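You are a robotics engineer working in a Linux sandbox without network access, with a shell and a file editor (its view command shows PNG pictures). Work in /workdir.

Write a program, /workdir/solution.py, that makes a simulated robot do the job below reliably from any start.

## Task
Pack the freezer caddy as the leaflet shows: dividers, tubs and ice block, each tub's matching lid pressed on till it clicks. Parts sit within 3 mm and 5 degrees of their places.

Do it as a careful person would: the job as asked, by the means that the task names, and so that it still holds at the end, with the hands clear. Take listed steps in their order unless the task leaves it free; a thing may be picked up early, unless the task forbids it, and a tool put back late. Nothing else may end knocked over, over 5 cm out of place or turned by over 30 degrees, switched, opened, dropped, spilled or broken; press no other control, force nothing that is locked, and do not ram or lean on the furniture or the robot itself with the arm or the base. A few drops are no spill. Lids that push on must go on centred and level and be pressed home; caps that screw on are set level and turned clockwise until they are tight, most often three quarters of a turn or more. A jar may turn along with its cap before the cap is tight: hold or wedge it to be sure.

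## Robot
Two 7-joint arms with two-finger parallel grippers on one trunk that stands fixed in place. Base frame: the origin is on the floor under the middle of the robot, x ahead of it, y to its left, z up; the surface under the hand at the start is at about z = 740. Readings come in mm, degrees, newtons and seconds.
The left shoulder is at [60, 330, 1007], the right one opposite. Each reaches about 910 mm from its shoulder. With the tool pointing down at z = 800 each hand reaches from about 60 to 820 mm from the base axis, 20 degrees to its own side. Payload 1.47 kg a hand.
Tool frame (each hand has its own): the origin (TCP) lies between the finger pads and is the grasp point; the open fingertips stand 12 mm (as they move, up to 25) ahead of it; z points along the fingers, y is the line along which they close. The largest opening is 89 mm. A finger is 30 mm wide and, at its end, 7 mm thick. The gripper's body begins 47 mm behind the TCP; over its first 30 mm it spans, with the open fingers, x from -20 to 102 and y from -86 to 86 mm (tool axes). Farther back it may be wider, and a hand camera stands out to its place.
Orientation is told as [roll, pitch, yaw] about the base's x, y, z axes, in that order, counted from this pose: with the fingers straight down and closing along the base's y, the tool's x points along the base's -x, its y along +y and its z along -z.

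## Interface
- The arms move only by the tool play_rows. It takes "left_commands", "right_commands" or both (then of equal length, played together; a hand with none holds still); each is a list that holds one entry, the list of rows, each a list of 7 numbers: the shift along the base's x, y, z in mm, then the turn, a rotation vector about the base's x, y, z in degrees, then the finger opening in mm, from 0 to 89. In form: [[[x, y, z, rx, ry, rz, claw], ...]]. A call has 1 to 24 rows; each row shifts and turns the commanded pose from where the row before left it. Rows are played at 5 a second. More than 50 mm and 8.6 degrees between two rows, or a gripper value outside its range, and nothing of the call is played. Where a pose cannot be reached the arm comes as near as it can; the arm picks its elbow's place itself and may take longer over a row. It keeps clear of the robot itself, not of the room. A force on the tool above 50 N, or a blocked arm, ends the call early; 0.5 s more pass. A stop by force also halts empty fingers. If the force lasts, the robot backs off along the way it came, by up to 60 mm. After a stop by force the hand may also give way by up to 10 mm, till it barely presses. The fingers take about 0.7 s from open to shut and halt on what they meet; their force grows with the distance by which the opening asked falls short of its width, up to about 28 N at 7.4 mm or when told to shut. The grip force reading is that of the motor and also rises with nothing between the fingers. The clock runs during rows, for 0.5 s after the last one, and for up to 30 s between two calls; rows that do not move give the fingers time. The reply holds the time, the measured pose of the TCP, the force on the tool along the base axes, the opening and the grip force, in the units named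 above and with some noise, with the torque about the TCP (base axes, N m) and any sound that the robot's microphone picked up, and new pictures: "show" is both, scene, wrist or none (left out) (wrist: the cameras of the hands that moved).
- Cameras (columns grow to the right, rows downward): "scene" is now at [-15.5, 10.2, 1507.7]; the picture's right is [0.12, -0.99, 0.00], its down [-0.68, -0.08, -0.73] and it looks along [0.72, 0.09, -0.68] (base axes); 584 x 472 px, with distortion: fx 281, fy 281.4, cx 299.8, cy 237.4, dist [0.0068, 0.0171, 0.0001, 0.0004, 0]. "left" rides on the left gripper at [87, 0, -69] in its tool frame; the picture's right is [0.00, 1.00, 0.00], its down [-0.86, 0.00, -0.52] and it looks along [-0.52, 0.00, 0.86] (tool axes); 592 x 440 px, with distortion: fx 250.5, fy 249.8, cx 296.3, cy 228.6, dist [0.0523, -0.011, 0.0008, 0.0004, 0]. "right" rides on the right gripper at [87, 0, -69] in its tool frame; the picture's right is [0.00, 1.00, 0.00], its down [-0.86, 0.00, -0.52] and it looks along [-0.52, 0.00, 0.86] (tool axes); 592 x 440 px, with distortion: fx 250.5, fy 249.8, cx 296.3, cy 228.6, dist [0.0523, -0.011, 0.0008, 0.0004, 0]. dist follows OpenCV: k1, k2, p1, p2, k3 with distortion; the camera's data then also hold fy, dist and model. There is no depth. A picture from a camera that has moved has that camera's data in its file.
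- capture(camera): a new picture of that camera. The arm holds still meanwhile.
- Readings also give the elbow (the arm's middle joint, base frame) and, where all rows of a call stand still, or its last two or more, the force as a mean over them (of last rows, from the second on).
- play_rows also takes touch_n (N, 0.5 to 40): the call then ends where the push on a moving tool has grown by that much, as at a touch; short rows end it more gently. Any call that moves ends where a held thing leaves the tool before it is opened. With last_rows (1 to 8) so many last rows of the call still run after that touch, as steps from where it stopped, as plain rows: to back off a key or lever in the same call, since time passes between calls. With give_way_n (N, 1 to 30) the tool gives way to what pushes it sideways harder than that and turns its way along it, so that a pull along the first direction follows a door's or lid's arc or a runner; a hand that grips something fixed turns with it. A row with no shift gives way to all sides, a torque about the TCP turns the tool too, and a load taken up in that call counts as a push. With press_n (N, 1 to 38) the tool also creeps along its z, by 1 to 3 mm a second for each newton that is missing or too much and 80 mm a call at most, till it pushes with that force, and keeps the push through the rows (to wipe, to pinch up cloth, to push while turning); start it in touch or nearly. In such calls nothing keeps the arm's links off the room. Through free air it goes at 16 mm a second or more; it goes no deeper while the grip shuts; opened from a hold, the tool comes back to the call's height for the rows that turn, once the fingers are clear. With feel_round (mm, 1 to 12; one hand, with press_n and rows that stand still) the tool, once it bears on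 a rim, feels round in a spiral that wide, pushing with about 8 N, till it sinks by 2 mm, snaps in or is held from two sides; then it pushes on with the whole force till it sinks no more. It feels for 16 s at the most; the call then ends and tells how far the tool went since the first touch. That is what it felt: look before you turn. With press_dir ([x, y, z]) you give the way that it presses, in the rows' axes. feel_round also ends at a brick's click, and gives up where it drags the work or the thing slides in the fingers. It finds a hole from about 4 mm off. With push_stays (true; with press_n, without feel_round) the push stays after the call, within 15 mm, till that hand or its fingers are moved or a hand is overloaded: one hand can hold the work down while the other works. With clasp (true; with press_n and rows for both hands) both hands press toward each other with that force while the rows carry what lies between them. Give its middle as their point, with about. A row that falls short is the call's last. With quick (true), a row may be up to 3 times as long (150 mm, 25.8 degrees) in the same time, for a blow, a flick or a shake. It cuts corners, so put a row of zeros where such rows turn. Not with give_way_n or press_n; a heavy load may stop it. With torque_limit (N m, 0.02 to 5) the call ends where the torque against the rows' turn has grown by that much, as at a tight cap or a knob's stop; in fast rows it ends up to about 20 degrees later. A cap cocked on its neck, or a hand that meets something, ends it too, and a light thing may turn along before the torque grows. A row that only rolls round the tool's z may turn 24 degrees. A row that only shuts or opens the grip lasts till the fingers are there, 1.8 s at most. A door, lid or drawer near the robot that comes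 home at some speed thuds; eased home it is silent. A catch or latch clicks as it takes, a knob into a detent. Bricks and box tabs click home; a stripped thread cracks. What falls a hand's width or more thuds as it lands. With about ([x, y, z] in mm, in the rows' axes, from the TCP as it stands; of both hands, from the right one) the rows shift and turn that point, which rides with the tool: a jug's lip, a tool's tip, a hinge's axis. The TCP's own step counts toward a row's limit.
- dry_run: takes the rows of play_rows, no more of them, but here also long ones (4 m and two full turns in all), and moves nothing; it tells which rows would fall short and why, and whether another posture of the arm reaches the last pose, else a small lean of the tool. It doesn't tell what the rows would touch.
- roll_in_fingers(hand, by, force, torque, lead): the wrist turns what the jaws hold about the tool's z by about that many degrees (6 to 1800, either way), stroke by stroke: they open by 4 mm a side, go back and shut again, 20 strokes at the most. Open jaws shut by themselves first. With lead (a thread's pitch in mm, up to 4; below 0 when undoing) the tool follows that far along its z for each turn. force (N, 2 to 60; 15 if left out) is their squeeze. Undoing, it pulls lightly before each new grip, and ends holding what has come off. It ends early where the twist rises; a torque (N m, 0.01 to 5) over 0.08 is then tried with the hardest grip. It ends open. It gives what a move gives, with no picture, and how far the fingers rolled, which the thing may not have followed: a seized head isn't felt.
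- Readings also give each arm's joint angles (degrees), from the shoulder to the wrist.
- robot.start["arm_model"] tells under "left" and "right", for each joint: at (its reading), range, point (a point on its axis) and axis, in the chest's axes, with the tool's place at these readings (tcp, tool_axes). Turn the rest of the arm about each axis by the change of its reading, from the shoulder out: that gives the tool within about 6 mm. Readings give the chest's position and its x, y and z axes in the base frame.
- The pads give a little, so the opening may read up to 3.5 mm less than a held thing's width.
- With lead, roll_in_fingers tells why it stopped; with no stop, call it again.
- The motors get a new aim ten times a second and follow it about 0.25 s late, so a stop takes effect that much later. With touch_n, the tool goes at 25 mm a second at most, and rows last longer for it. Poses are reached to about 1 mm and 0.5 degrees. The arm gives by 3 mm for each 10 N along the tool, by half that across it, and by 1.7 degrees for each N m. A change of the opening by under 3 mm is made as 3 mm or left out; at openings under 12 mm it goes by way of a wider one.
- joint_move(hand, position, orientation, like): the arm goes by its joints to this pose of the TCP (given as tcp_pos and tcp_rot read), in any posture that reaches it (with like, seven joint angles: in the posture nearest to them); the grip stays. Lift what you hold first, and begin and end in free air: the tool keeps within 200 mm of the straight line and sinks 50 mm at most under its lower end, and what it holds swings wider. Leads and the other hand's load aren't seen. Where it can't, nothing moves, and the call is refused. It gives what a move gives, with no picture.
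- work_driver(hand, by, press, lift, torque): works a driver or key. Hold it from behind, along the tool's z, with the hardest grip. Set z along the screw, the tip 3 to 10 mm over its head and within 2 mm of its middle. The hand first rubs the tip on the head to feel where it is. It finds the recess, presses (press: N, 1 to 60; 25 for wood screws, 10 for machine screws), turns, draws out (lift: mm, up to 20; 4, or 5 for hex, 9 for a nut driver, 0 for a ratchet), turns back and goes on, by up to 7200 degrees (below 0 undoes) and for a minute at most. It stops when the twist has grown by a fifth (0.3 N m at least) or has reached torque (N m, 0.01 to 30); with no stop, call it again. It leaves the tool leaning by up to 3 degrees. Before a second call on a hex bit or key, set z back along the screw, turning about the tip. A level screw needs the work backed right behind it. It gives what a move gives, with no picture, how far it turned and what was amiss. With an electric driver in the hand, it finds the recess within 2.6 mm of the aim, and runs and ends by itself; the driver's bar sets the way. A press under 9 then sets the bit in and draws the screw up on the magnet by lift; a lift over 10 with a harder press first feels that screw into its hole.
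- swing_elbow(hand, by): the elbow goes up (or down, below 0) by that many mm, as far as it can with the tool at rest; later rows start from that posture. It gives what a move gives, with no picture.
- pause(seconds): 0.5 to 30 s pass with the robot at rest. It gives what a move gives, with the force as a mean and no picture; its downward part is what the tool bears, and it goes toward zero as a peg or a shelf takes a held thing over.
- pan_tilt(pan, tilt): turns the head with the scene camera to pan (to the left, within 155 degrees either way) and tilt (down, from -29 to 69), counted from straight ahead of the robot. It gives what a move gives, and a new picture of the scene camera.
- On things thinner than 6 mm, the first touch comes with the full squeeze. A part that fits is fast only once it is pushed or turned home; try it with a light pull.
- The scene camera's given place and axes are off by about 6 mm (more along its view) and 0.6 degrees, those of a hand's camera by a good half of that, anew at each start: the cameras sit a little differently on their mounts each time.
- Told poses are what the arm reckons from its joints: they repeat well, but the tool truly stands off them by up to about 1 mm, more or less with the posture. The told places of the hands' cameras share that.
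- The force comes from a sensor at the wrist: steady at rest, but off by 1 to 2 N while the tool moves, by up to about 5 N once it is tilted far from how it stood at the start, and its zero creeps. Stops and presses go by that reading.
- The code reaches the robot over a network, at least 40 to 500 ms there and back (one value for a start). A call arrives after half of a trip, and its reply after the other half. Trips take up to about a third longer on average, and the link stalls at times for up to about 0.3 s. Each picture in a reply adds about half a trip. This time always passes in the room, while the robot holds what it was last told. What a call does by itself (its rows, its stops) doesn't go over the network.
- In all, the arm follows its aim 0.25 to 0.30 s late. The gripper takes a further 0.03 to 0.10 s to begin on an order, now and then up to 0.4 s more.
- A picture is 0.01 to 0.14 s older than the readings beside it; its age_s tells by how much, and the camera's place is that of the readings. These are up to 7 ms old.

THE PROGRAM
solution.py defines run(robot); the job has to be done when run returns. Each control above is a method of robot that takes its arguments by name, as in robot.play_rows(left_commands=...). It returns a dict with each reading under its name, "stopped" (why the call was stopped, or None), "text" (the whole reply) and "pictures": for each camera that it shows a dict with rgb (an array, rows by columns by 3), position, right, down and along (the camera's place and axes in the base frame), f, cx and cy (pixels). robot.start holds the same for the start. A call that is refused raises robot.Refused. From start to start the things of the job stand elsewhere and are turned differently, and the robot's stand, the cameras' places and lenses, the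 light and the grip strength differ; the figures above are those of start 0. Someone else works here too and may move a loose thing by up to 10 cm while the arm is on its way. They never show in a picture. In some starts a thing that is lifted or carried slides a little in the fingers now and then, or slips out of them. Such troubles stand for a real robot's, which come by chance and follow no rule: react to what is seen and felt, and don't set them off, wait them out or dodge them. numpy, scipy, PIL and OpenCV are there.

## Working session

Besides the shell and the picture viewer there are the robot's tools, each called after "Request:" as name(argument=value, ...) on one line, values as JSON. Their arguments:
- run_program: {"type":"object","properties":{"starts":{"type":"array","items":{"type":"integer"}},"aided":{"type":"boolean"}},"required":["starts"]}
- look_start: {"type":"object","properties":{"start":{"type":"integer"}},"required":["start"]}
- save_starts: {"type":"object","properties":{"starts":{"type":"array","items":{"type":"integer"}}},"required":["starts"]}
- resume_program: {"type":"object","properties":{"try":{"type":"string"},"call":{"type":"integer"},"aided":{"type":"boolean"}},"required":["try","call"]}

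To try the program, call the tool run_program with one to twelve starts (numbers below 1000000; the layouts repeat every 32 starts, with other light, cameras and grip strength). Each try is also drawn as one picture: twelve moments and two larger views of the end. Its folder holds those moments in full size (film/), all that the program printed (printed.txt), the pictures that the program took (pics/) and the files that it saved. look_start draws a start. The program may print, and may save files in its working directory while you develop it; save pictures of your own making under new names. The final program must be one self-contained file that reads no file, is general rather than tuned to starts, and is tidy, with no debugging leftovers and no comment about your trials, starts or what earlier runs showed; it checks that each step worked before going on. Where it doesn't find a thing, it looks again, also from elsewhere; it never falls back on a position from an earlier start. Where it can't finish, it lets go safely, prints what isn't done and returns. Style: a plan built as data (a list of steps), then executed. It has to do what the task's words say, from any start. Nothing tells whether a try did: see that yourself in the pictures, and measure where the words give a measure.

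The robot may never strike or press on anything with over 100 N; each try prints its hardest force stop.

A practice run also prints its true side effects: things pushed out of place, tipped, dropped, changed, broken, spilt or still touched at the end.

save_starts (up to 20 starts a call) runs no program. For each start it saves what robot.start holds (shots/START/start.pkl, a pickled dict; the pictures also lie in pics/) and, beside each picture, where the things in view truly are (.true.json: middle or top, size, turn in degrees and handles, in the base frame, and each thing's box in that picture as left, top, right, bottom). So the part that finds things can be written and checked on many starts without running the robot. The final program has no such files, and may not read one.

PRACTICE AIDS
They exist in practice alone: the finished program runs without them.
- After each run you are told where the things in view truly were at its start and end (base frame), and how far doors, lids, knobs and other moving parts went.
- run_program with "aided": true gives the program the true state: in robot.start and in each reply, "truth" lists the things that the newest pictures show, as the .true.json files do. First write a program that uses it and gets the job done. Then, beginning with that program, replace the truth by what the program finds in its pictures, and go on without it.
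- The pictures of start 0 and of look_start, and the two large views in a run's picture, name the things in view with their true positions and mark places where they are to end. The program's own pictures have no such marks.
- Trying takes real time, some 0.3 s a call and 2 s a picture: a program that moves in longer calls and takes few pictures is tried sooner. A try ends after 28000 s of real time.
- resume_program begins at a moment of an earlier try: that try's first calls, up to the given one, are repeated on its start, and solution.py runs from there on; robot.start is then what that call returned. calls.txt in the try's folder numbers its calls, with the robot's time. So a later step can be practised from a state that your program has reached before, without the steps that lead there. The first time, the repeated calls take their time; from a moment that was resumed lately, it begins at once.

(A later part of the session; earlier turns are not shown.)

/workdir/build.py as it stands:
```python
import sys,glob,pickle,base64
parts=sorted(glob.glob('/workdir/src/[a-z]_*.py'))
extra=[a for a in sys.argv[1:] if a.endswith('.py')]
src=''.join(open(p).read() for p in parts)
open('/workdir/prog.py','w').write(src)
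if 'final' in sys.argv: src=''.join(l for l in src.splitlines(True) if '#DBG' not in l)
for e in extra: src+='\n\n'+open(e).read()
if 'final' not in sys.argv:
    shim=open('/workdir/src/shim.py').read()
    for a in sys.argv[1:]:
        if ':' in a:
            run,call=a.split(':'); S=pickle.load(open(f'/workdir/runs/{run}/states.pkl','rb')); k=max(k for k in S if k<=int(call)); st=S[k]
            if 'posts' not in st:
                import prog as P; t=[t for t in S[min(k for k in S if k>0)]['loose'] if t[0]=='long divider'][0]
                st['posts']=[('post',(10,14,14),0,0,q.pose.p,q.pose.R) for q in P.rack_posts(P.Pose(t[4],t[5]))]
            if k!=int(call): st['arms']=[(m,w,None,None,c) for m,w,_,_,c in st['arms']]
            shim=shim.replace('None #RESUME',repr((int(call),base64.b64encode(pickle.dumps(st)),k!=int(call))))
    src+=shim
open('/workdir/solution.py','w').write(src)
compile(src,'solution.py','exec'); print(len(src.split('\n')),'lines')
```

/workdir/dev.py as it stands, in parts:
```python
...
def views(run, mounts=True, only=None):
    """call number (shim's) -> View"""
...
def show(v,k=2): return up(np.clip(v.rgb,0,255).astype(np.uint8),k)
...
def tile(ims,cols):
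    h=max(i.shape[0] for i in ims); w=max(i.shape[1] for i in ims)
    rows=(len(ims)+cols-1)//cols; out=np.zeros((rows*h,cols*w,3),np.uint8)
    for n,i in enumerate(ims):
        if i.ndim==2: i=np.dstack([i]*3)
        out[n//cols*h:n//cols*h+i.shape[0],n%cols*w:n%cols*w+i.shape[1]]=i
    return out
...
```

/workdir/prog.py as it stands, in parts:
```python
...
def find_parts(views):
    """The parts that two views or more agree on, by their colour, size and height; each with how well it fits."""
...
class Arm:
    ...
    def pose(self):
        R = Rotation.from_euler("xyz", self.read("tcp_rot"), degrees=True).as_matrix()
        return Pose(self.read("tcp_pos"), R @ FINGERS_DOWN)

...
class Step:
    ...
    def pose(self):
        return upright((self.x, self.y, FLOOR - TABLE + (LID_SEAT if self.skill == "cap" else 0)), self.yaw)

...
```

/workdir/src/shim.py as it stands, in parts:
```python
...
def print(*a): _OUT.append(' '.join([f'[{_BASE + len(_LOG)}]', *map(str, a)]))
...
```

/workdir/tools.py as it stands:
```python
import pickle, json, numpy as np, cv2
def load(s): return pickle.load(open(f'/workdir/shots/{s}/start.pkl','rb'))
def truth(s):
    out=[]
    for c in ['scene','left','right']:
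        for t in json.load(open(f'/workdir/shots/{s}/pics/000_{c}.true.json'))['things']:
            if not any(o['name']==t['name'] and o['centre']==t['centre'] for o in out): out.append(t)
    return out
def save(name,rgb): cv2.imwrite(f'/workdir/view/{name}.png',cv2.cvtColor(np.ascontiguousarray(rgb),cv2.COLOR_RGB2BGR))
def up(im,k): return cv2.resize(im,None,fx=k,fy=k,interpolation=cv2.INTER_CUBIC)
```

```bash
cd /workdir && sed -n 1,270p src/f_packer.py
```

```text
# ---------------------------------------------------------------- skills

ATTEMPTS = 8
LID_SEAT = 48.0                 # of a closed lid's lower edge over its tub's foot
FOOD_UNDER = {lid: food for food, lid in LIDS.items()}


@dataclass(eq=False)
class Step:
    """One part and its place in the caddy, whose x runs to the right and whose y runs to the back."""
    skill: str
    kind: Kind
    x: float
    y: float
    yaw: float = 0.0

    @property
    def pose(self):
        return upright((self.x, self.y, FLOOR - TABLE + (LID_SEAT if self.skill == "cap" else 0)), self.yaw)

    def __str__(self):
        return f"the {self.kind.name} at {self.x:.0f}, {self.y:.0f} mm from the caddy's middle"


@dataclass
class Load:
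    """A thing in a hand."""
    arm: Arm
    kind: Kind
    grasp: Pose                 # the tool's pose in the thing's frame
    width: float                # between the pads
    lay: np.ndarray             # the thing's axes in which it can be put down from this grip

    @property
    def points(self):
        return self.grasp.local(self.kind.hull())

    def locate(self, view):
        """Corrects the grasp by where the hand's camera sees the thing, which may have slid between the pads."""
        if not self.arm.holding:
            raise Trouble(f"the {self.kind.name} has slipped out of the fingers")
        guess = view.tool @ self.grasp.inverse()
        pads = upright(view.tool.world(Z * 15), heading(view.tool.R[:, 1]) - 90)
        level = fit_outline([view], self.kind.shape, guess, (3, 1.5, 0.5, 0, 0, 1.5), (4, 2, 1.5), axes=pads)
        slid = self.kind not in DIVIDERS and fit_outline([view], self.kind.shape, guess, (5, 1.5, 5, 0, 6, 1.5),
                                                         (8, 4, 2, 1.5), axes=pads)
        print("   in hand", level.change, round(level.support, 2), level.count, *(("slid", slid.change, round(slid.support, 2), slid.doubt[[2, 4]]) if slid is not False else ())) #DBG
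        if slid and (not level or np.any(np.abs(slid.change[[2, 4]]) > 1.5 + 3 * slid.doubt[[2, 4]])):
            self.grasp = slid.pose.inverse() @ view.tool
            print("   SLID") #DBG
        elif level:
            self.grasp = level.pose.shifted(-Z * level.change[2]).inverse() @ view.tool
        else:
            raise Trouble(f"the {self.kind.name} does not lie in the fingers as it should")


def rack_posts(divider_pose):
    """The posts between which the dividers stand; the long one stands in the last row."""
    last_row = upright(divider_pose.p, wrap(divider_pose.yaw + 90, 180) - 90)
    return [Thing(Kind("post", (10, 14, 14)), last_row @ Pose(foot))
            for foot in corners((-125, -31, 31, 125), (0, -36, -72), (0,))]


def leaflet_behind(divider_pose):
    """The leaflet, which leans back behind the rack."""
    foot = Pose((divider_pose.p[0] + 35, divider_pose.p[1], FLOOR), turn(Y * -60) @ turn(Z * 90))
    return Thing(Kind("leaflet", (430, 330, 10), colour="any"), foot @ Pose((0, -165, -10)))


class Packer:
    """What is known of the table, and the skills that pack the caddy."""

    def __init__(self, robot, plan):
        self.body, self.plan = Body(robot), plan
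        self.arms = (self.body.left, self.body.right)
        self.caddy, self.leaflet, self.load = None, None, None
        self.loose, self.trays, self.posts, self.done, self.failed_grips = [], [], [], [], []
        self.unsure, self.caddy_shifted = True, False

    def use(self, arm):
        self.body.other(arm).go_home()
        if arm.turned_over(SHOULDER_ROLL) or arm.turned_over(WRIST_ROLL):
            arm.go_home()
        return arm

    # Looking

    def sweep(self, arm, x, aside, z, tilt):
        """Views from above, along the arm's half of the table."""
        self.use(arm).claw = 10
        views = []
        for y in (480, 340, 180, 20) if arm.sign > 0 else (-420, -280, -120, 40):
            arm.move(camera_over(np.array([x, min(y + aside, 480), z], float), 180, tilt))
            views.append(arm.look())
        return views

    def survey(self):
        """Looks over the table with both hands' cameras, and from other places while something is missing."""
        caddy, untouched = None, not self.caddy
        for number, line in enumerate(((600, 0, 1090, 28), (700, 30, 1060, 20), (480, -40, 1080, 15))):
            sweeps = [self.sweep(arm, *line) for arm in self.arms]
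            if number == 0:
                self.trays = [tray for views in sweeps for tray in find_trays(views)]
                self.loose = [thing for thing in self.loose
                              if thing.standing and any(refit(views, thing, 4).support > 0.45 for views in sweeps)]
            caddy = caddy or max(filter(None, map(find_caddy, sweeps)), key=lambda fit: fit.count, default=None)
            if not caddy:
                continue
            self.note_caddy(caddy.pose)
            if untouched:
                for _, thing in sorted([entry for views in sweeps for entry in find_parts(views)], key=lambda e: -e[0]):
                    self.note(thing)
            for kind in self.missing():
                for point in sightings(sum(sweeps, []), kind, self.known(), (560, 0), (330, 640)):
                    if self.examine(kind, point):
                        break
            print("survey", self.caddy.pose.p, self.caddy.pose.yaw, len(self.loose), len(self.trays), [kind.name for kind in self.missing()]) #DBG
            if not self.missing():
                return
        if not caddy:
            raise Trouble("the caddy was not found")

    def examine(self, kind, point):
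        """Looks at a place from four sides, and notes how the part lies there. Tells whether there is one."""
        arm = self.use(self.arms[int(point[1] < 0)])
        arm.claw, views = OPEN, []
        arm.move(*arm.way_up())
        for bearing in (60, 135, 225, 300):
            tool = Pose(Z * (HIGH + 60), tool_axes(heading(point - arm.shoulder) + bearing * arm.sign))
            arm.move(arm.within_reach(viewpoint(tool, np.minimum(point, (np.inf, 400, np.inf)), 0)))
            views.append(arm.look())
        thing = find_stray(views, kind, point, self.known() + self.posts)
        print("   EXAMINED", kind.name, *((thing.middle, "%.0f" % lean(thing.pose.R[:, 2]), thing.standing) if thing else ()), [(t["centre"], t["tilt"]) for t in self.body.reading.get("truth", []) if t["name"][-3:] in kind.name and flat_distance(t["centre"], point) < 60]) #DBG
        if thing:
            self.loose.append(thing)
        return bool(thing)

    def note_caddy(self, pose):
        ahead = self.caddy.pose.yaw if self.caddy else -90
        self.caddy = Thing(CADDY, upright([*pose.p[:2], TABLE], ahead + wrap(pose.yaw - ahead, 180)))

    def note(self, thing):
        if all(other.distance(thing.pose.p + Z) > 6 for other in self.loose):
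            self.loose.append(thing)
            if thing.kind is LONG:
                self.posts, self.leaflet = rack_posts(thing.pose), leaflet_behind(thing.pose)

    def missing(self):
        needed = Counter(step.kind for step in self.plan if step.skill != "check" and step not in self.done)
        return list((needed - Counter(thing.kind for thing in self.loose)).elements())

    def packed(self):
        return [Thing(step.kind, self.caddy.pose @ step.pose) for step in self.done]

    def known(self):
        return self.loose + self.packed() + self.trays + [self.caddy] + [self.leaflet] * bool(self.leaflet)

    def obstacles(self, beside):
        """Everything on the table but the parts that stand at that pose."""
        return [thing for thing in self.known() if thing.kind.wall or flat_distance(thing.pose.p, beside.p) > 10]

    def spot(self, thing, view, within):
        """Corrects a thing's pose by a view from close by."""
        fit = refit([view], thing, within)
        print("   spot", fit.change[[0, 1, 2, 5]], round(fit.support, 2), fit.count) #DBG
        if not fit or flat_distance(fit.pose.p, thing.pose.p) > 1.7 * within:
            raise Trouble(f"the {thing.kind.name} is not where it was")
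        thing.pose = upright([*fit.pose.p[:2], thing.pose.p[2]], fit.pose.yaw)

    def spot_caddy(self, arm, view, hiding):
        """Corrects the caddy's pose by a view, or searches for it. Tells whether it has been moved."""
        before = self.caddy.pose.p
        fit = refit([view], self.caddy, 4, hiding + [thing.hull() for thing in self.packed()])
        print("   caddy", fit.change[[0, 1, 2, 5]], round(fit.support, 2), fit.count, fit.doubt[[0, 1, 5]]) #DBG
        if not fit:
            arm.move(arm.within_reach(arm.aim.shifted(Z * 90)))
            fit = find_caddy([view, arm.look()], [thing.hull() for thing in self.packed()])
        if not fit:
            raise Trouble("the caddy is not where it was")
        self.note_caddy(fit.pose)
        return flat_distance(before, fit.pose.p) > 8

    # Picking

    def choose(self, step):
        """The part that is easiest to bring to the step's place, and the grip for it."""
        place = self.caddy.pose @ step.pose
        things = [thing for thing in self.loose if thing.kind is step.kind]
        things = [thing for thing in things if flat_distance(thing.pose.p, place.p) < 15] or things
        if not things:
            raise Trouble(f"no {step.kind.name} was found")
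        options = [(thing, choose_grip(self.arms, thing, self.obstacles(thing.pose), place, self.obstacles(place)))
                   for thing in things]
        return min(options, key=lambda option: option[1].cost)

    def grip(self, thing, grip):
        """Lowers the open fingers round the thing, makes sure that it is still there, and shuts them."""
        arm, kind, handle = grip.arm, thing.kind, handle_of(thing.kind)
        tool = thing.pose @ grip.pick @ grip.hold
        self.failed_grips.append(tool)
        arm.claw = opening_for(handle.width)
        arm.move(lifted(tool), tool.shifted(Z * (kind.size[2] - handle.low + 6)))
        if arm.move(tool, step=4, touch=5):
            raise Trouble(f"the fingers met something beside the {kind.name}")
        self.spot(thing, arm.look(), 3)
        arm.shut_on(handle.width, min(3, handle.width / 2))
        self.failed_grips.pop()
        print("   gripped", arm.gap, arm.read("grasp_force"), arm.force, arm.pose.p - tool.p) #DBG
        hold = grip.hold.shifted(Z * (arm.pose.p[2] - tool.p[2]))
        self.load = Load(arm, kind, grip.place @ hold, handle.width, np.eye(3))

    def take(self, step):
        """Looks at a part for the step from close by, grips it and lifts it clear. Gives the arm that holds it."""
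        thing, grip = self.choose(step)
        arm, kind, flat = self.use(grip.arm), thing.kind, step.skill == "slot"
        tool = thing.pose @ grip.pick @ grip.hold
        print("   take", arm.side, "cost %.1f" % grip.cost, "at", thing.pose.p, "tilt", *swing_and_yaw(tool.R)) #DBG
        top = np.r_[(tool if flat else thing.pose).p[:2], thing.pose.p[2] + kind.levels[-1]]
        arm.claw = OPEN
        arm.move(lifted(arm.aim), viewpoint(lifted(tool), top, -8 if flat else 18))
        self.loose.remove(thing)
        self.spot(thing, arm.look(), 6)
        self.grip(thing, grip)
        arm.move(arm.aim.shifted(Z * 14), step=5)
        arm.move(lifted(arm.aim, self.load.points))
        return arm

    # Placing

    def find_place(self, step):
        """Carries the load near its place, and gives that place as the hand's camera sees it."""
        load, arm = self.load, self.load.arm
        for _ in range(3):
            place = self.caddy.pose @ step.pose
            above = lifted(place @ load.grasp, load.points)
            station = above.shifted(Z * 50) if step.skill == "slot" else viewpoint(above, np.r_[place.p[:2], FLOOR + 40], 18)
            arm.move(station, pivot=load.points.mean(0))
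            view = arm.look()
            load.locate(view)
            hiding = [view.tool.world(load.points)]
            if not self.spot_caddy(arm, view, hiding):
                break
        place = self.caddy.pose @ step.pose
        if step.skill == "cap":
            tub = Thing(TUBS[FOOD_UNDER[step.kind]], place.shifted(-Z * LID_SEAT))
            fit = refit([view], tub, 4, hiding)
            print("   tub", fit.change[:3], round(fit.support, 2), fit.count) #DBG
            if not fit:
                raise Trouble(f"the {tub.kind.name} is not in its place")
            place = Pose([*fit.pose.p[:2], place.p[2]], place.R)
        return place

    def set_down(self, step, hover, touch, proud=4.5):
        """Lowers the load into its place from the height hover, and lets go if it is less than proud over it."""
        load, arm = self.load, self.load.arm
        for _ in range(3):
            place = self.find_place(step)
            arm.move(lifted(place @ load.grasp, load.points), (place @ load.grasp).shifted(Z * hover))
            load.locate(arm.look())
            tool = place @ load.grasp
            arm.move(tool.shifted(Z * (hover - 1)), tool.shifted(-Z * 1.0), step=3, touch=touch)
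            print("   lowered", arm.pose.p - tool.p, turn_vector(arm.pose.R @ tool.R.T), arm.force) #DBG
            if arm.pose.p[2] - tool.p[2] < proud:
                self.release(load)
                return place
            arm.move(lifted(arm.aim, load.points), step=12)
        raise Trouble(f"the {step.kind.name} does not go into its place")
```

```bash
cd /workdir && sed -n 271,520p src/f_packer.py; cat hook.py exp10.py exp8.py
```

```text
    def release(self, load):
        """Opens the fingers and raises them over what they held."""
        arm, self.load = load.arm, None
        arm.set_claw(opening_for(load.width))
        top = arm.aim.world(load.points)[:, 2].max()
        arm.move(lifted(arm.aim, height=top + 8), step=10)

    def press_on(self, arm, top, proud, force):
        """Presses with shut fingers on a thing whose top is to lie at this point, unless it is more than proud over it.

        Gives how far over the point the fingers ended.
        """
        yaw = swing_and_yaw(arm.aim.R)[1]
        tools = [Pose(top, tool_axes(yaw, tilt)) @ Pose((13 * bool(tilt), 0, -fingertip(0))) for tilt in range(0, 35, 5)]
        tool = min(tools, key=lambda tool: arm.strain(tool) + (1 + tool.R[2, 2]) * 20)
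        arm.move(tool.shifted(Z * (proud + 15)))
        arm.set_claw(0)
        touched = arm.move(tool.shifted(Z * (proud + 5)), tool.shifted(-Z * 4), step=2.5, touch=4)
        print("   tips", touched, arm.pose.p - tool.p, *swing_and_yaw(tool.R)) #DBG
        if touched and arm.pose.p[2] - tool.p[2] < proud:
            arm.press(force, proud + 1)
        height = arm.pose.p[2] - tool.p[2]
        print("   height %.1f" % height) #DBG
        arm.move(arm.aim.shifted(Z * 15), step=8)
        return height

    def inspect(self, step, arm):
        """Looks at the part just placed, and once more from higher up if it is not seen. Gives it as it stands."""
        arm.claw = OPEN
        for height, bearing in ((50, 16), (100, 5)):
            place = self.caddy.pose @ step.pose
            station = viewpoint(lifted(Pose(place.p, arm.aim.R)).shifted(Z * height), np.r_[place.p[:2], FLOOR + 40], bearing)
            if step.skill == "slot":
                station = lifted(arm.aim).shifted(Z * height)
                aside = station.R[:, 1]
                station = station.shifted(60 * aside * np.sign(aside @ (arm.shoulder - station.p)))
            arm.move(lifted(arm.aim), arm.within_reach(station))
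            view = arm.look()
            self.spot_caddy(arm, view, [Thing(step.kind, place).hull()])
            place = self.caddy.pose @ step.pose
            fit = refit([view], Thing(step.kind, place), 4)
            print("   OFF", fit.change[[0, 1, 2, 5]], round(fit.support, 2), fit.count) #DBG
            if fit:
                return Thing(step.kind, upright([*fit.pose.p[:2], place.p[2]], fit.pose.yaw))
        raise Trouble(f"the {step.kind.name} is not seen in its place")

    def centre(self, step, arm):
        """Checks where the part stands, and shifts it while it is off its place."""
        for limit in (1.8, 2.0, 2.2, 2.8):
            thing, place = self.inspect(step, arm), self.caddy.pose @ step.pose
            if flat_distance(thing.pose.p, place.p) < limit and abs(wrap(thing.pose.yaw - place.yaw)) < 1.5 * limit:
                return
            around, shift = self.obstacles(place), place @ thing.pose.inverse()
            self.grip(thing, choose_grip([arm], thing, around, place, around))
            tool = arm.pose
            arm.move(tool.shifted(Z * 2), (shift @ tool).shifted(Z * 2), step=1)
            arm.move(shift @ tool, step=1, touch=3)
            self.release(self.load)
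        raise Trouble(f"the {step.kind.name} does not stay in the middle of its place")

    # Setting fallen parts upright

    def pinch(self, arm, pose, pinch):
        """Slides the open fingers over a thing with this pose and shuts them. Gives the tool's pose in its frame."""
        tool = pose @ pinch.hold
        if arm.move(tool @ Pose(-Z * 12), tool @ Pose(Z * 1.5), step=4, touch=4):
            print("   touched", tool.local(arm.pose.p), arm.force) #DBG
            if tool.local(arm.pose.p)[2] < -pinch.depth - 3:
                raise Trouble("the fingers met something on their way")
        arm.shut_on(pinch.width, min(7, pinch.width / 2))
        print("   pinched", arm.side, pinch.width, arm.gap, arm.force, tool.local(arm.pose.p)) #DBG
        return pinch.hold @ Pose(Z * tool.local(arm.pose.p)[2])

    def hand_over(self, handover):
        """Passes the load to the other hand in the air."""
        load, giver, taker = self.load, self.load.arm, self.body.other(self.load.arm)
        giver.move(handover.pose @ load.grasp, pivot=load.points.mean(0))
        taker.claw = opening_for(handover.pinch.width)
        taker.move(handover.pose @ handover.pinch.hold @ Pose(-Z * 70))
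        taker.look() #DBG
        try:
            grasp = self.pinch(taker, giver.pose @ load.grasp.inverse(), handover.pinch)
            self.load = Load(taker, load.kind, grasp, taker.gap, np.eye(3))
        finally:
            idle, width = (taker, handover.pinch.width) if self.load is load else (giver, load.width)
            idle.set_claw(opening_for(width))
            idle.move(idle.aim @ Pose(-Z * 90), step=12)
            idle.go_home()

    def put_down(self):
        """Sets the load on a free spot of the table, and gives that spot."""
        load, arm = self.load, self.load.arm
        spot = free_spot(load, self.known())
        tool = spot @ load.grasp
        arm.move(*arm.way_up(load.points), lifted(tool, load.points, HIGH), pivot=load.points.mean(0))
        arm.move(lifted(tool, load.points))
        arm.move(tool.shifted(-Z * 8), step=5, touch=5)
        print("   put down", spot.p, arm.pose.p - tool.p, arm.force) #DBG
        self.release(load)
        return spot

    def seize(self, plan):
        """Comes down on a thing and pinches it as planned."""
        thing, arm, pinch = plan.thing, self.use(plan.arm), plan.pinch
        tool = plan.pose @ pinch.hold
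        print("   RESCUE", thing.kind.name, arm.side, pinch.hold.p, pinch.width, pinch.depth, *swing_and_yaw(tool.R), *((plan.handover.pinch.hold.p, plan.handover.pinch.depth, "%.1f" % plan.handover.cost) if plan.handover else ())) #DBG
        before = tool @ Pose(-Z * 50)
        self.failed_grips.append(tool)
        arm.claw = opening_for(pinch.width)
        arm.move(*arm.way_up(), arm.within_reach(lifted(before, height=HIGH)))
        if arm.move(before, step=5, touch=5):
            raise Trouble(f"the hand met something over the {thing.kind.name}")
        grasp = self.pinch(arm, plan.pose, pinch)
        self.failed_grips.pop()
        return Load(arm, thing.kind, grasp, arm.gap, plan.pose.R if plan.handover else np.eye(3))

    def plan_for(self, thing, movable=()):
        fixed = [other for other in self.known() + self.posts if other is not thing and other not in movable]
        return plan_rescue(self.arms, thing, fixed, movable, self.failed_grips)

    def rescue(self, plan):
        """Picks up a part and stands it on a free spot of the table."""
        thing, arm = plan.thing, plan.arm
        self.loose.remove(thing)
        self.load = self.seize(plan)
        arm.move(arm.aim.shifted(Z * 30), step=5)
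        if plan.handover:
            arm.move(*arm.way_up(self.load.points))
            self.hand_over(plan.handover)
        self.find_again(Thing(thing.kind, self.put_down()))

    def find_again(self, thing):
        if not self.examine(thing.kind, thing.middle):
            raise Trouble(f"the {thing.kind.name} is not where it should be")

    def shift_caddy(self, stray):
        """Slides the caddy by its wall a little way off a part that has fallen beside it."""
        shift = way_out(self.caddy, stray, self.loose + self.trays + self.posts)
        wall = self.seize(self.plan_for(self.caddy))
        self.caddy_shifted, start = True, wall.arm.pose.p
        try:
            wall.arm.move(wall.arm.aim.shifted(shift), step=4, touch=12)
        finally:
            self.caddy.pose = self.caddy.pose.shifted((wall.arm.pose.p - start) * (1, 1, 0))
            print("   SHIFTED caddy", shift, wall.arm.pose.p - start, wall.arm.force) #DBG
            self.release(wall)

    def resisted(self, thing):
        """Whether a grip has failed on the thing where it is now."""
        return any(thing.distance(tool.world(Z * 20)) < 0 for tool in self.failed_grips)

    def tidy(self):
        """Stands up the parts that have fallen, the uppermost first, and makes room for the fingers where need be."""
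        for _ in range(6):
            strays = [thing for thing in self.loose if not thing.standing or self.resisted(thing)]
            if not strays:
                return
            stray = max(strays, key=lambda thing: thing.hull()[:, 2].max())
            movable = [thing for thing in self.loose if thing.standing and thing is not stray]
            if not self.caddy_shifted and np.any(2 * np.abs(self.caddy.pose.local(stray.middle)[:2]) > CADDY.size[:2]):
                movable.append(self.caddy)
            plan = self.plan_for(stray, movable)
            if not plan.blockers:
                self.rescue(plan)
                continue
            print("   BLOCKED by", [(thing.kind.name, thing.pose.p) for thing in plan.blockers]) #DBG
            if self.caddy in plan.blockers:
                self.shift_caddy(stray)
            else:
                self.rescue(self.plan_for(plan.blockers[0]))
            self.loose.remove(stray)
            self.find_again(stray)
        raise Trouble("a part does not stay upright")

    # The skills that the plan names

    def slot(self, step):
        arm = self.take(step)
        place = self.set_down(step, 41, 6, 20)
        if abs(self.press_on(arm, place.p + Z * step.kind.size[2], 21, 8)) > 2.5:
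            raise Trouble(f"the {step.kind.name} does not go all the way down")
        self.inspect(step, arm)
        self.done.append(step)

    def stand(self, step):
        arm = self.take(step)
        self.set_down(step, 41, 4)
        self.centre(step, arm)
        self.done.append(step)

    def cap(self, step):
        for _ in range(3):
            arm = self.take(step)
            self.body.clicked = False
            try:
                self.press_on(arm, self.set_down(step, 15, 4).p + Z * step.kind.size[2], 5, 38)
            finally:
                self.done += [step] * self.body.clicked
            if self.body.clicked:
                return
            self.loose.append(self.inspect(step, arm))
        raise Trouble(f"the {step.kind.name} does not click")

    def check(self, step):
        self.centre(step, self.use(self.arms[int(step.x > 0)]))
        self.done.append(step)

    # Carrying out a step

    def let_go(self):
        """Puts down what a hand still holds, and takes both hands clear."""
        if self.load and self.load.arm.holding:
            self.use(self.load.arm)
            self.put_down()
        self.load = None
        for arm in sorted(self.arms, key=lambda arm: arm.pose.p[2]):
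            arm.go_home()

    def get_bearings(self):
        self.let_go()
        for arm in self.arms:
            if not arm.calibrated:
                self.use(arm).calibrate()
        self.survey()
        self.unsure = False

    def do(self, step):
        """Does a step. After a trouble it looks over the table again and begins the step anew."""
        for _ in range(ATTEMPTS):
            try:
                if self.unsure:
                    self.get_bearings()
                self.tidy()
                getattr(self, step.skill)(step)
            except Trouble as trouble:
                print(f"Trouble with {step}: {trouble}")
                self.unsure = True
            if step in self.done:
                return
        raise Trouble(f"{step} did not succeed")
# practice hook: lets go of the part somewhere on its way
_DROP = {"at": None}
_play = Arm.play
def _play2(self, poses, **options):
    at = _DROP["at"]
    if at is None or self.read("grasp_force") < 12 or self.gap < 2 or flat_distance(poses[-1].p, self.aim.p) < 40:
        return _play(self, poses, **options)
    _DROP["at"] = None
    k = int(at * (len(poses) - 1)); poses = poses[:k + 4][:24]; wide = min(89.0, self.gap + 10)
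    rows = [[*(b.p - a.p).tolist(), *turn_vector(b.R @ a.R.T).tolist(), float(self.claw if i < k else wide)]
            for i, (a, b) in enumerate(zip([self.aim] + poses, poses))]
    self.body.call("play_rows", **{f"{self.side}_commands": [rows]})
    self.aim, self.claw = self.pose, wide
    print("DROPPED", self.side, "at %.2f" % at, self.pose.p)
    return f"stopped in row 1 ({self.side} hand): the held thing left the tool"
Arm.play = _play2
# practice: drops of chosen steps, at the end of the lift or on the way
ATTEMPTS = 3
LAST = 4
def _wanted(step, rng): return rng.random() < 0.5
_take = Packer.take
_armed = set()
def _take2(self, step):
    arm = _take(self, step)
    rng = np.random.default_rng(int(abs(self.caddy.pose.p[0] * 1e4)) + PLAN.index(step))
    first = step not in _armed
    _armed.add(step)
    if first and _DROP.setdefault("n", 0) < 2 and _wanted(step, rng):
        _DROP["n"] += 1
        if rng.random() < 0.55:
            arm.set_claw(arm.gap + 10)
            print("DROPPED", arm.side, "after the lift", arm.pose.p)
            raise Trouble("dropped")
        _DROP["at"] = rng.uniform(0.1, 0.95)
    return arm
Packer.take = _take2
_put = Packer.put_down
def _put2(self):
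    _DROP["at"] = None
    return _put(self)
Packer.put_down = _put2
_do9 = Packer.do
def _do92(self, step):
    if PLAN.index(step) >= LAST: raise Trouble("enough")
    return _do9(self, step)
Packer.do = _do92
ATTEMPTS = 4
_take = Packer.take
_armed = set()
def _take2(self, step):
    arm = _take(self, step)
    rng = np.random.default_rng(int(abs(self.caddy.pose.p[0] * 1e4)) + PLAN.index(step))
    if step not in _armed and rng.random() < (0.4 if step.skill == "slot" else 0.7 if step.kind is ICE else 0.3):
        _DROP["at"] = rng.uniform(0.1, 0.8)
    _armed.add(step)
    return arm
Packer.take = _take2
_put = Packer.put_down
def _put2(self):
    _DROP["at"] = None
    return _put(self)
Packer.put_down = _put2
```

```bash
cd /workdir && cat m7.py m4.py; python3 build.py hook.py exp10.py
```

```text
import sys
from dev import *
import time
for run in sys.argv[1:]:
    L=log(run); V=views(run,only=range(39,58)); 
    T={(t['name'],tuple(t['centre'])) for v in V.values() for t in v.truth}
    found=[]; t0=time.time()
    for side in ('left','right'):
        vs=[v for v in V.values() if v.side==side][-4:]
        found+=find_parts(vs)
    loose=[]
    for s,t in sorted(found,key=lambda e:-e[0]):
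        if all(o.distance(t.pose.p)>6 for o in loose): loose.append(t); t.s=s
    print(run,len(loose),len(found),'%.1f s'%(time.time()-t0),dict(Counter(t.kind.name for t in loose)),np.sort([t.s for t in loose])[:4])
    print('   err',np.array([min(flat_distance(t.pose.p,c) for n,c in T) for t in loose]).round(0))
from dev import *
from tools import load,truth
import time
class R: pass
def leaflet(long):
    p=long.p
    return Thing(Kind('leaflet',(420,330,10)),Pose((p[0]+35+82+8.7,p[1],745+143-5),turn(Y*30)@turn(Y*-90)@turn(Z*90)))
KN={'long divider':LONG,'short divider':SHORT,'ice block':ICE,'frozen tomato tub':TUBS['tomato'],'frozen broth tub':TUBS['broth'],'frozen spinach tub':TUBS['spinach'],'tub lid':LIDS['tomato']}
import sys
for s in map(int,sys.argv[1:]):
    r=R(); r.start=load(s); b=Body(r)
    T=truth(s); things=[Thing(KN[t['name']],upright((*t['centre'][:2],744),t['yaw'])) for t in T if t['name'] in KN]
    c=[t for t in T if 'caddy' in t['name']][0]; caddy=upright((*c['centre'][:2],740),c['yaw'])
    lf=leaflet([t for t in things if t.kind is LONG][0].pose)
    cells=[(u,n) for u in (-105,-35,35,105) for n in (-35,35)]
    out=[]; t0=time.time()
    def rep(g,t,pl):
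        a=g.arm; pk=t.pose@g.pick@g.hold; pt=pl@g.place@g.hold
        return f"{a.side[0]}{g.cost:.1f}(t{np.degrees(np.arccos(-g.hold.R[2,2])):.0f},l{np.degrees(np.arccos(min(1,g.pick.R[2,2]))):.0f},{a.stretch(pk):.0f}/{a.stretch(pt):.0f},b{lean(a.forearm(pk)):.0f}/{lean(a.forearm(pt)):.0f})"
    for t in things:
        around=[o for o in things if o is not t]+[lf]
        if t.kind is LONG: places=[upright((0,0,4))]
        elif t.kind is SHORT: places=[upright((u,0,4),90) for u in (-70,70)]
        else: places=[upright((u,n,4 if t.kind not in LIDS.values() else 52)) for u,n in ((-105,35),(105,35),(105,-35),(-105,-35))]
        gs=[]
        for p in places:
            pl=caddy@p
            ar=[lf]+([Thing(Kind('x',(60,60,60),30,0),caddy@upright((u,n,4))) for u,n in cells if flat_distance((u,n),p.p)>1] if t.kind not in (LONG,SHORT) else [])
            gs.append((choose_grip((b.left,b.right),t,around,pl,ar),t,pl))
        g=max(gs,key=lambda g:g[0].cost)
        if g[0].cost>5: out.append(t.kind.name+':'+rep(*g))
    print(s,'%.0fs'%(time.time()-t0),c['centre'][:2],c['yaw'],' '.join(out),flush=True)
1894 lines
```

```bash
cd /workdir && ls runs | grep 022 | head -12 | tr '\n' ' '; (python3 m7.py $(ls runs | grep '^022') $(ls runs | grep '^024') 2>&1 | grep -v err | cut -c1-230) & (timeout 560 python3 m4.py 0 1 2 3 4 5 6 7 8 9 10 11 12 13 14 15 2>&1 | cut -c1-260); wait
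```

```text
022_start32 022_start33 022_start34 022_start35 022_start36 022_start37 022_start38 022_start39 022_start40 022_start41 022_start42 022_start43 Traceback (most recent call last):
  File "/workdir/m7.py", line 6, in <module>
    T={(t['name'],tuple(t['centre'])) for v in V.values() for t in v.truth}
                                                                   ^^^^^^^
TypeError: 'NoneType' object is not iterable
0 18s [584.0, 62.0] -89.0 
1 17s [567.0, -40.0] -83.0 
2 15s [527.0, 95.0] 170.0 long divider:l6.2(t10,l8,625/305,b55/17)
3 15s [543.0, 56.0] -82.0 
4 16s [587.0, 159.0] -95.0 red lid:l5.9(t30,l0,631/357,b39/28) red lid:r9.2(t30,l0,534/589,b29/24)
5 16s [585.0, 1.0] -92.0 
6 15s [519.0, 46.0] -100.0 
7 19s [489.0, 5.0] -81.0 
8 17s [523.0, 9.0] 107.0 
9 16s [553.0, 100.0] -89.0 
10 18s [519.0, 154.0] -88.0 
11 15s [524.0, 111.0] 175.0 long divider:l6.5(t30,l6,629/232,b60/14)
12 15s [529.0, -62.0] 155.0 long divider:r6.3(t30,l6,634/371,b62/37)
13 16s [560.0, 170.0] -98.0 
14 15s [479.0, 111.0] 169.0 
15 16s [563.0, -15.0] -101.0 long divider:l6.7(t30,l8,631/484,b57/49)
```

```bash
cd /workdir && sed -i "s/for t in v.truth}/for t in (v.truth or [])}/; /   err/d" m7.py && python3 m7.py $(ls runs | grep '^022') $(ls runs | grep '^024') 2>&1 | sed "s/ divider//g; s/ block//g; s/'//g" | cut -c1-230
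```

```text
022_start32 19 25 6.8 s {short: 3, tomato tub: 3, yellow lid: 2, green lid: 2, red lid: 3, broth tub: 2, spinach tub: 2, long: 1, ice: 1} [0.76 0.87 0.89 0.91]
022_start33 19 23 5.4 s {short: 3, spinach tub: 2, red lid: 3, yellow lid: 2, green lid: 2, ice: 1, tomato tub: 3, broth tub: 2, long: 1} [0.91 0.93 0.96 0.97]
022_start34 19 25 5.7 s {short: 3, tomato tub: 3, spinach tub: 2, red lid: 3, yellow lid: 2, green lid: 2, broth tub: 2, long: 1, ice: 1} [0.91 0.96 0.96 0.97]
022_start35 19 24 5.6 s {short: 3, red lid: 3, yellow lid: 2, green lid: 2, broth tub: 2, spinach tub: 2, tomato tub: 3, ice: 1, long: 1} [0.97 0.97 0.98 0.98]
022_start36 19 27 5.5 s {short: 3, ice: 1, spinach tub: 2, green lid: 2, red lid: 3, yellow lid: 2, tomato tub: 3, long: 1, broth tub: 2} [0.91 0.92 0.93 0.95]
022_start37 19 23 5.2 s {short: 3, red lid: 3, yellow lid: 2, green lid: 2, tomato tub: 3, spinach tub: 2, long: 1, broth tub: 2, ice: 1} [0.84 0.92 0.93 0.95]
022_start38 19 25 4.6 s {short: 3, ice: 1, spinach tub: 2, green lid: 2, yellow lid: 2, red lid: 3, long: 1, tomato tub: 3, broth tub: 2} [0.75 0.92 0.92 0.94]
022_start39 19 24 4.2 s {short: 3, spinach tub: 2, yellow lid: 2, broth tub: 2, tomato tub: 3, long: 1, ice: 1, red lid: 3, green lid: 2} [0.84 0.87 0.91 0.92]
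022_start40 19 25 4.4 s {short: 3, green lid: 2, red lid: 3, yellow lid: 2, spinach tub: 2, tomato tub: 3, broth tub: 2, long: 1, ice: 1} [0.78 0.89 0.93 0.95]
022_start41 19 25 4.1 s {short: 3, spinach tub: 2, red lid: 3, tomato tub: 3, broth tub: 2, yellow lid: 2, green lid: 2, ice: 1, long: 1} [0.93 0.93 0.93 0.94]
022_start42 19 26 4.4 s {short: 3, tomato tub: 3, broth tub: 2, spinach tub: 2, red lid: 3, yellow lid: 2, green lid: 2, ice: 1, long: 1} [0.95 0.97 0.97 0.97]
022_start43 19 25 4.9 s {red lid: 3, green lid: 2, yellow lid: 2, short: 3, broth tub: 2, tomato tub: 3, spinach tub: 2, ice: 1, long: 1} [0.86 0.87 0.93 0.93]
024_start100 19 27 5.5 s {short: 3, ice: 1, tomato tub: 3, broth tub: 2, spinach tub: 2, red lid: 3, yellow lid: 2, green lid: 2, long: 1} [0.95 0.98 0.98 0.98]
024_start101 19 23 4.4 s {short: 3, tomato tub: 3, red lid: 3, green lid: 2, spinach tub: 2, yellow lid: 2, ice: 1, long: 1, broth tub: 2} [0.95 0.95 0.95 0.97]
024_start102 19 25 5.3 s {short: 3, tomato tub: 3, broth tub: 2, spinach tub: 2, ice: 1, long: 1, red lid: 3, yellow lid: 2, green lid: 2} [0.87 0.89 0.93 0.95]
024_start103 19 21 5.4 s {short: 3, broth tub: 2, spinach tub: 2, yellow lid: 2, red lid: 3, tomato tub: 3, ice: 1, long: 1, green lid: 2} [0.92 0.92 0.93 0.93]
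024_start104 19 23 5.5 s {short: 3, red lid: 3, tomato tub: 3, yellow lid: 2, long: 1, spinach tub: 2, broth tub: 2, green lid: 2, ice: 1} [0.82 0.85 0.87 0.88]
024_start105 19 24 5.5 s {spinach tub: 2, green lid: 2, short: 3, red lid: 3, yellow lid: 2, tomato tub: 3, ice: 1, long: 1, broth tub: 2} [0.92 0.94 0.94 0.95]
024_start106 19 23 5.2 s {short: 3, tomato tub: 3, spinach tub: 2, red lid: 3, yellow lid: 2, green lid: 2, broth tub: 2, ice: 1, long: 1} [0.79 0.86 0.91 0.96]
024_start107 19 21 5.1 s {short: 3, green lid: 2, red lid: 3, yellow lid: 2, spinach tub: 2, tomato tub: 3, broth tub: 2, long: 1, ice: 1} [0.85 0.88 0.91 0.94]
024_start108 19 21 4.6 s {green lid: 2, red lid: 3, yellow lid: 2, short: 3, tomato tub: 3, spinach tub: 2, broth tub: 2, long: 1, ice: 1} [0.72 0.78 0.79 0.8 ]
024_start109 19 26 6.1 s {short: 3, red lid: 3, yellow lid: 2, green lid: 2, tomato tub: 3, spinach tub: 2, broth tub: 2, ice: 1, long: 1} [0.83 0.89 0.91 0.92]
024_start110 19 24 5.5 s {short: 3, tomato tub: 3, red lid: 3, yellow lid: 2, green lid: 2, broth tub: 2, spinach tub: 2, long: 1, ice: 1} [0.88 0.93 0.93 0.94]
024_start111 18 20 5.8 s {short: 2, red lid: 3, yellow lid: 2, green lid: 2, broth tub: 2, tomato tub: 3, long: 1, ice: 1, spinach tub: 2} [0.7  0.73 0.76 0.79]
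```

```bash
cd /workdir && head -20 runs/024_start111/out.txt | cut -c1-200; cat dev.py | head -50
```

```text
[0] STEP 0 the long divider at 0, 0 mm from the caddy's middle
[2]    elbow right [-53.9, -441.0, 1258.8] [-56.9, -384.8, 1275.1] [0.3 0.2 0. ] None
[42]    elbow right [-55.1, -411.9, 1268.9] [-56.1, -391.9, 1274.0] [ 0.  -0.4  0.1] None
[59] survey [562.81 -14.57 740.  ] -100.8275785170049 19 2 []
[60]    take left cost 6.8 at [796.72   0.8  744.  ] tilt [-8.38 29.8   0.  ] 87.85848766323838
[62]    spot [ 0.49  0.16 -0.96 -0.17] 0.93 71
[65]    spot [-0.53  0.15 -0.31 -0.02] 0.77 48
[66]    gripped 4.1 25.7 [ 1.4 -1.9  1.3] [ 0.6  -0.41 -0.23]
[70]    in hand [ 0.07 -0.27 -0.38  0.    0.   -0.17] 0.83 64
[70]    caddy [ 0.48  0.5  -1.62 -0.21] 0.95 287 [0.27 0.07 0.05]
[72]    in hand [-0.1  -0.15 -0.11  0.    0.    0.08] 0.9 69
[73]    lowered [ 0.23  0.1  -0.65] [-0.12 -0.07  0.1 ] [-0.1 -0.6  1.6]
[78]    tips True [ 0.19 -0.56  0.39] [0. 0. 0.] 79.08048385807626
[81]    pressed 3 [ 0.7 -0.6  0.1] [-3.2  1.2 10.4]
[82]    height 0.5
[85]    caddy [-0.19  1.84 -0.88 -0.11] 0.92 264 [0.42 0.08 0.05]
[85]    OFF [ 1.23 -0.42  0.4  -0.04] 0.9 85
[85] STEP 1 the short divider at -70, 0 mm from the caddy's middle
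[85]    take left cost 0.4 at [724.11  78.88 744.  ] tilt [-0. 10.  0.] 90.0139460843811
[87]    spot [ 0.74  0.08 -0.48 -0.  ] 1.0 76
import pickle, glob, json, os, numpy as np, cv2
import prog as P
from prog import *
from tools import save, up
np.set_printoptions(precision=2, suppress=True, linewidth=200)
def log(run): return pickle.load(open(f'/workdir/runs/{run}/log.pkl','rb'))
def views(run, mounts=True, only=None):
    """call number (shim's) -> View"""
    L=log(run); files=sorted([f for f in glob.glob(f'/workdir/runs/{run}/pics/*.png') if not os.path.basename(f).startswith('000')], key=lambda f:int(os.path.basename(f).split('_')[0]))
    caps=[]; acc={}
    for i,(n,k,e) in enumerate(L):
        acc={**acc,**e}
        if e['pictures']: caps.append((i+1,k,acc))
        acc={a:b for a,b in acc.items() if a!='view'}
    last={}
    for i,k,e in caps:
        if 'view' in e: last[e['view'][0]]=e['view'][1:]
    out={}; files=files[len(files)-len(caps):]
    for (i,k,e),f in zip(caps,files):
        if only is not None and i not in only: continue
        side=k['camera']; assert side in f
        pic=dict(e['pictures'][side]); pic['rgb']=cv2.imread(f)[...,::-1]
        R=Rotation.from_euler("xyz", e[side+"_tcp_rot"], degrees=True).as_matrix()
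        v=View(pic,Pose(e[side+'_tcp_pos'],R@FINGERS_DOWN),e[side+'_finger_gap'],*last[side])
        v.n=i; v.side=side; v.truth=e.get('truth'); v.file=f
        out[i]=v
    return out
def show(v,k=2): return up(np.clip(v.rgb,0,255).astype(np.uint8),k)
def dots(im,px,k,col=(255,0,255),r=1):
    for p in np.reshape(px,(-1,2)): cv2.circle(im,tuple(np.int32(np.round(((p+0.5)*k-0.5)*16))),r*16,col,-1,cv2.LINE_AA,4)
def draw(im,v,shape,pose,k,col=(255,0,255)):
    for e in shape:
        pts,_,_=e.outline(pose.local(v.camera.p))
        if len(pts):
            px=v.project(pose.world(pts)); px=px[(np.abs(px)<2000).all(1)]; dots(im,px,k,col)
def tile(ims,cols):
    h=max(i.shape[0] for i in ims); w=max(i.shape[1] for i in ims)
    rows=(len(ims)+cols-1)//cols; out=np.zeros((rows*h,cols*w,3),np.uint8)
    for n,i in enumerate(ims):
        if i.ndim==2: i=np.dstack([i]*3)
        out[n//cols*h:n//cols*h+i.shape[0],n%cols*w:n%cols*w+i.shape[1]]=i
    return out
def surveys(s):
    V=list(views(f'007_start{s}').values())
    return [v for v in V if v.side=='left'][-3:],[v for v in V if v.side=='right'][-3:]
```

```bash
cd /workdir && sed -i "s/only=range(39,58)/only=range(39,int([l for l in open(f'runs\/{run}\/out.txt') if 'survey' in l][0].split(']')[0][1:])+1)/" m7.py && python3 m7.py 024_start111 024_start108 022_start38 2>&1 | sed "s/ divider//g; s/ block//g; s/'//g" | cut -c1-230
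```

```text
024_start111 19 21 6.5 s {short: 3, red lid: 3, yellow lid: 2, green lid: 2, broth tub: 2, tomato tub: 3, long: 1, ice: 1, spinach tub: 2} [0.7  0.73 0.76 0.79]
024_start108 19 22 5.4 s {short: 4, yellow lid: 2, tomato tub: 3, spinach tub: 2, green lid: 2, red lid: 3, broth tub: 2, ice: 1} [0.78 0.79 0.85 0.85]
022_start38 19 26 5.6 s {short: 3, ice: 1, spinach tub: 2, green lid: 2, yellow lid: 2, red lid: 3, long: 1, tomato tub: 3, broth tub: 2} [0.75 0.92 0.92 0.94]
```

```bash
cd /workdir && head -12 runs/024_start108/out.txt | cut -c1-200; grep -n "Trouble\|DROPPED\|survey\|Stopped" runs/024_start108/out.txt | cut -c1-200
```

```text
[0] STEP 0 the long divider at 0, 0 mm from the caddy's middle
[2]    elbow right [-54.9, -429.0, 1263.1] [-55.9, -370.0, 1277.9] [0.2 0.2 0. ] None
[24]    elbow left [-55.9, 418.2, 1267.1] [-53.1, 337.9, 1281.9] [ 0.1 -0.5 -0.5] None
[60]    sighting red lid [ 750. -268.  744.] 0.81
[60]    sighting red lid [ 758. -372.  744.] 0.81
[60]    sighting red lid [ 702. -324.  854.] 0.36
[69]    sighting red lid [ 750. -268.  744.] 0.76
[69]    sighting red lid [ 758. -348.  764.] 0.44
[69]    sighting red lid [ 714. -204.  854.] 0.09
[69]    silhouette 0.98 0.58 [ 748.51 -266.24  749.67] 179
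[69]    outline [ 0.55  0.02  0.38 -0.01  0.21  0.  ] 0.88 232 4
[69]    marks [-0.59  8.  ]
48:[99] survey [532.64 -61.65 740.  ] -26.152246786725872 19 3 []
105:[201] Stopped: enough
```

```bash
cd /workdir && sed -n 12,50p runs/024_start108/out.txt | cut -c1-160; cat > m7b.py <<'E'
import sys
from dev import *
run=sys.argv[1]
V=views(run,only=range(39,61))
vs=[[v for v in V.values() if v.side==side][-4:] for side in ('left','right')]
print([[v.n for v in s] for s in vs])
save('a',tile([show(v,1) for v in vs[0]+vs[1]],4)[::1,::1])
for s in vs:
    for sup,t in find_parts(s): print('%.2f'%sup,t.kind.name,t.pose.p)
E
python3 m7b.py 024_start108
```

```text
[69]    marks [-0.59  8.  ]
[69]    level [ 748.01 -266.23  743.2 ] 0.87 227
[69]    EXAMINED red lid [ 748.01 -266.23  750.  ] 0 True [([747.0, -267.0, 750.0], 0)]
[69]    sighting red lid [ 758. -368.  744.] 0.85
[69]    sighting red lid [ 718. -308.  834.] 0.26
[69]    sighting red lid [ 690. -392.  854.] 0.12
[79]    sighting red lid [ 758. -368.  754.] 0.79
[79]    sighting red lid [ 730. -292.  854.] 0.13
[79]    sighting red lid [ 718. -428.  854.] 0.10
[79]    silhouette 0.99 0.58 [ 758.54 -366.59  749.79] 2
[79]    outline [ 0.19 -0.43 -0.27 -0.   -0.29  0.  ] 0.90 237 4
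[79]    marks [ 8.   -0.37]
[79]    level [ 758.15 -366.42  743.39] 0.92 240
[79]    EXAMINED red lid [ 758.15 -366.42  750.  ] 0 True [([757.0, -367.0, 750.0], 0)]
[79]    sighting yellow lid [ 766. -464.  744.] 0.85
[79]    sighting yellow lid [ 726. -404.  814.] 0.36
[79]    sighting yellow lid [ 438. -556.  744.] 0.35
[89]    sighting yellow lid [ 766. -460.  754.] 0.79
[89]    sighting yellow lid [ 746. -388.  854.] 0.14
[89]    sighting yellow lid [ 718. -516.  854.] 0.10
[89]    silhouette 0.99 0.65 [ 764.76 -460.88  751.42] 4
[89]    outline [-0.45 -0.52 -2.   -1.09  1.34  0.  ] 0.93 244 4
[89]    marks [ 8.   -1.05]
[89]    level [ 764.5  -460.59  743.25] 0.94 248
[89]    EXAMINED yellow lid [ 764.5  -460.59  750.  ] 0 True []
[89]    sighting green lid [ 642. -276.  744.] 0.85
[89]    sighting green lid [ 630. -204.  834.] 0.30
[89]    sighting green lid [ 630. -348.  854.] 0.07
[99]    sighting green lid [ 642. -276.  754.] 0.79
[99]    sighting green lid [ 614. -344.  854.] 0.12
[99]    sighting green lid [ 602. -216.  854.] 0.11
[99]    silhouette 0.98 0.58 [ 643.46 -275.43  749.62] 0
[99]    outline [ 0.01  0.22 -0.13  0.63 -0.48  0.  ] 0.93 244 4
[99]    marks [ 8.   -0.13]
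[99]    level [ 643.3  -275.35  743.46] 0.94 246
[99]    EXAMINED green lid [ 643.3  -275.35  750.  ] 0 True []
[99] survey [532.64 -61.65 740.  ] -26.152246786725872 19 3 []
[99]    take right cost 5.9 at [793.93 -48.94 744.  ] tilt [ 6.28 29.89  0.  ] -88.16458119233833
[102]    spot [-1.28 -4.49 -0.78 -0.81] 0.81 57
[[45, 47, 49, 51], [54, 56, 58, 60]]
0.80 long divider [793.93 -48.94 744.  ]
0.79 short divider [721.74  28.94 744.  ]
0.96 short divider [ 758.13 -126.47  744.  ]
0.97 short divider [ 722.14 -126.46  744.  ]
0.78 ice block [546.1  189.48 744.  ]
0.96 tomato tub [553.15 371.17 744.  ]
0.95 tomato tub [651.24 267.79 744.  ]
0.86 tomato tub [737.44 219.6  744.  ]
0.91 broth tub [558.76 270.19 744.  ]
0.93 broth tub [653.6 358.3 744. ]
0.85 spinach tub [754.71 312.8  744.  ]
0.96 spinach tub [649.13 177.22 744.  ]
0.96 spinach tub [654.21 175.73 744.  ]
0.80 red lid [ 569.57 -456.31  744.  ]
0.71 yellow lid [ 557.43 -269.49  744.  ]
0.70 green lid [ 659.58 -423.95  744.  ]
```

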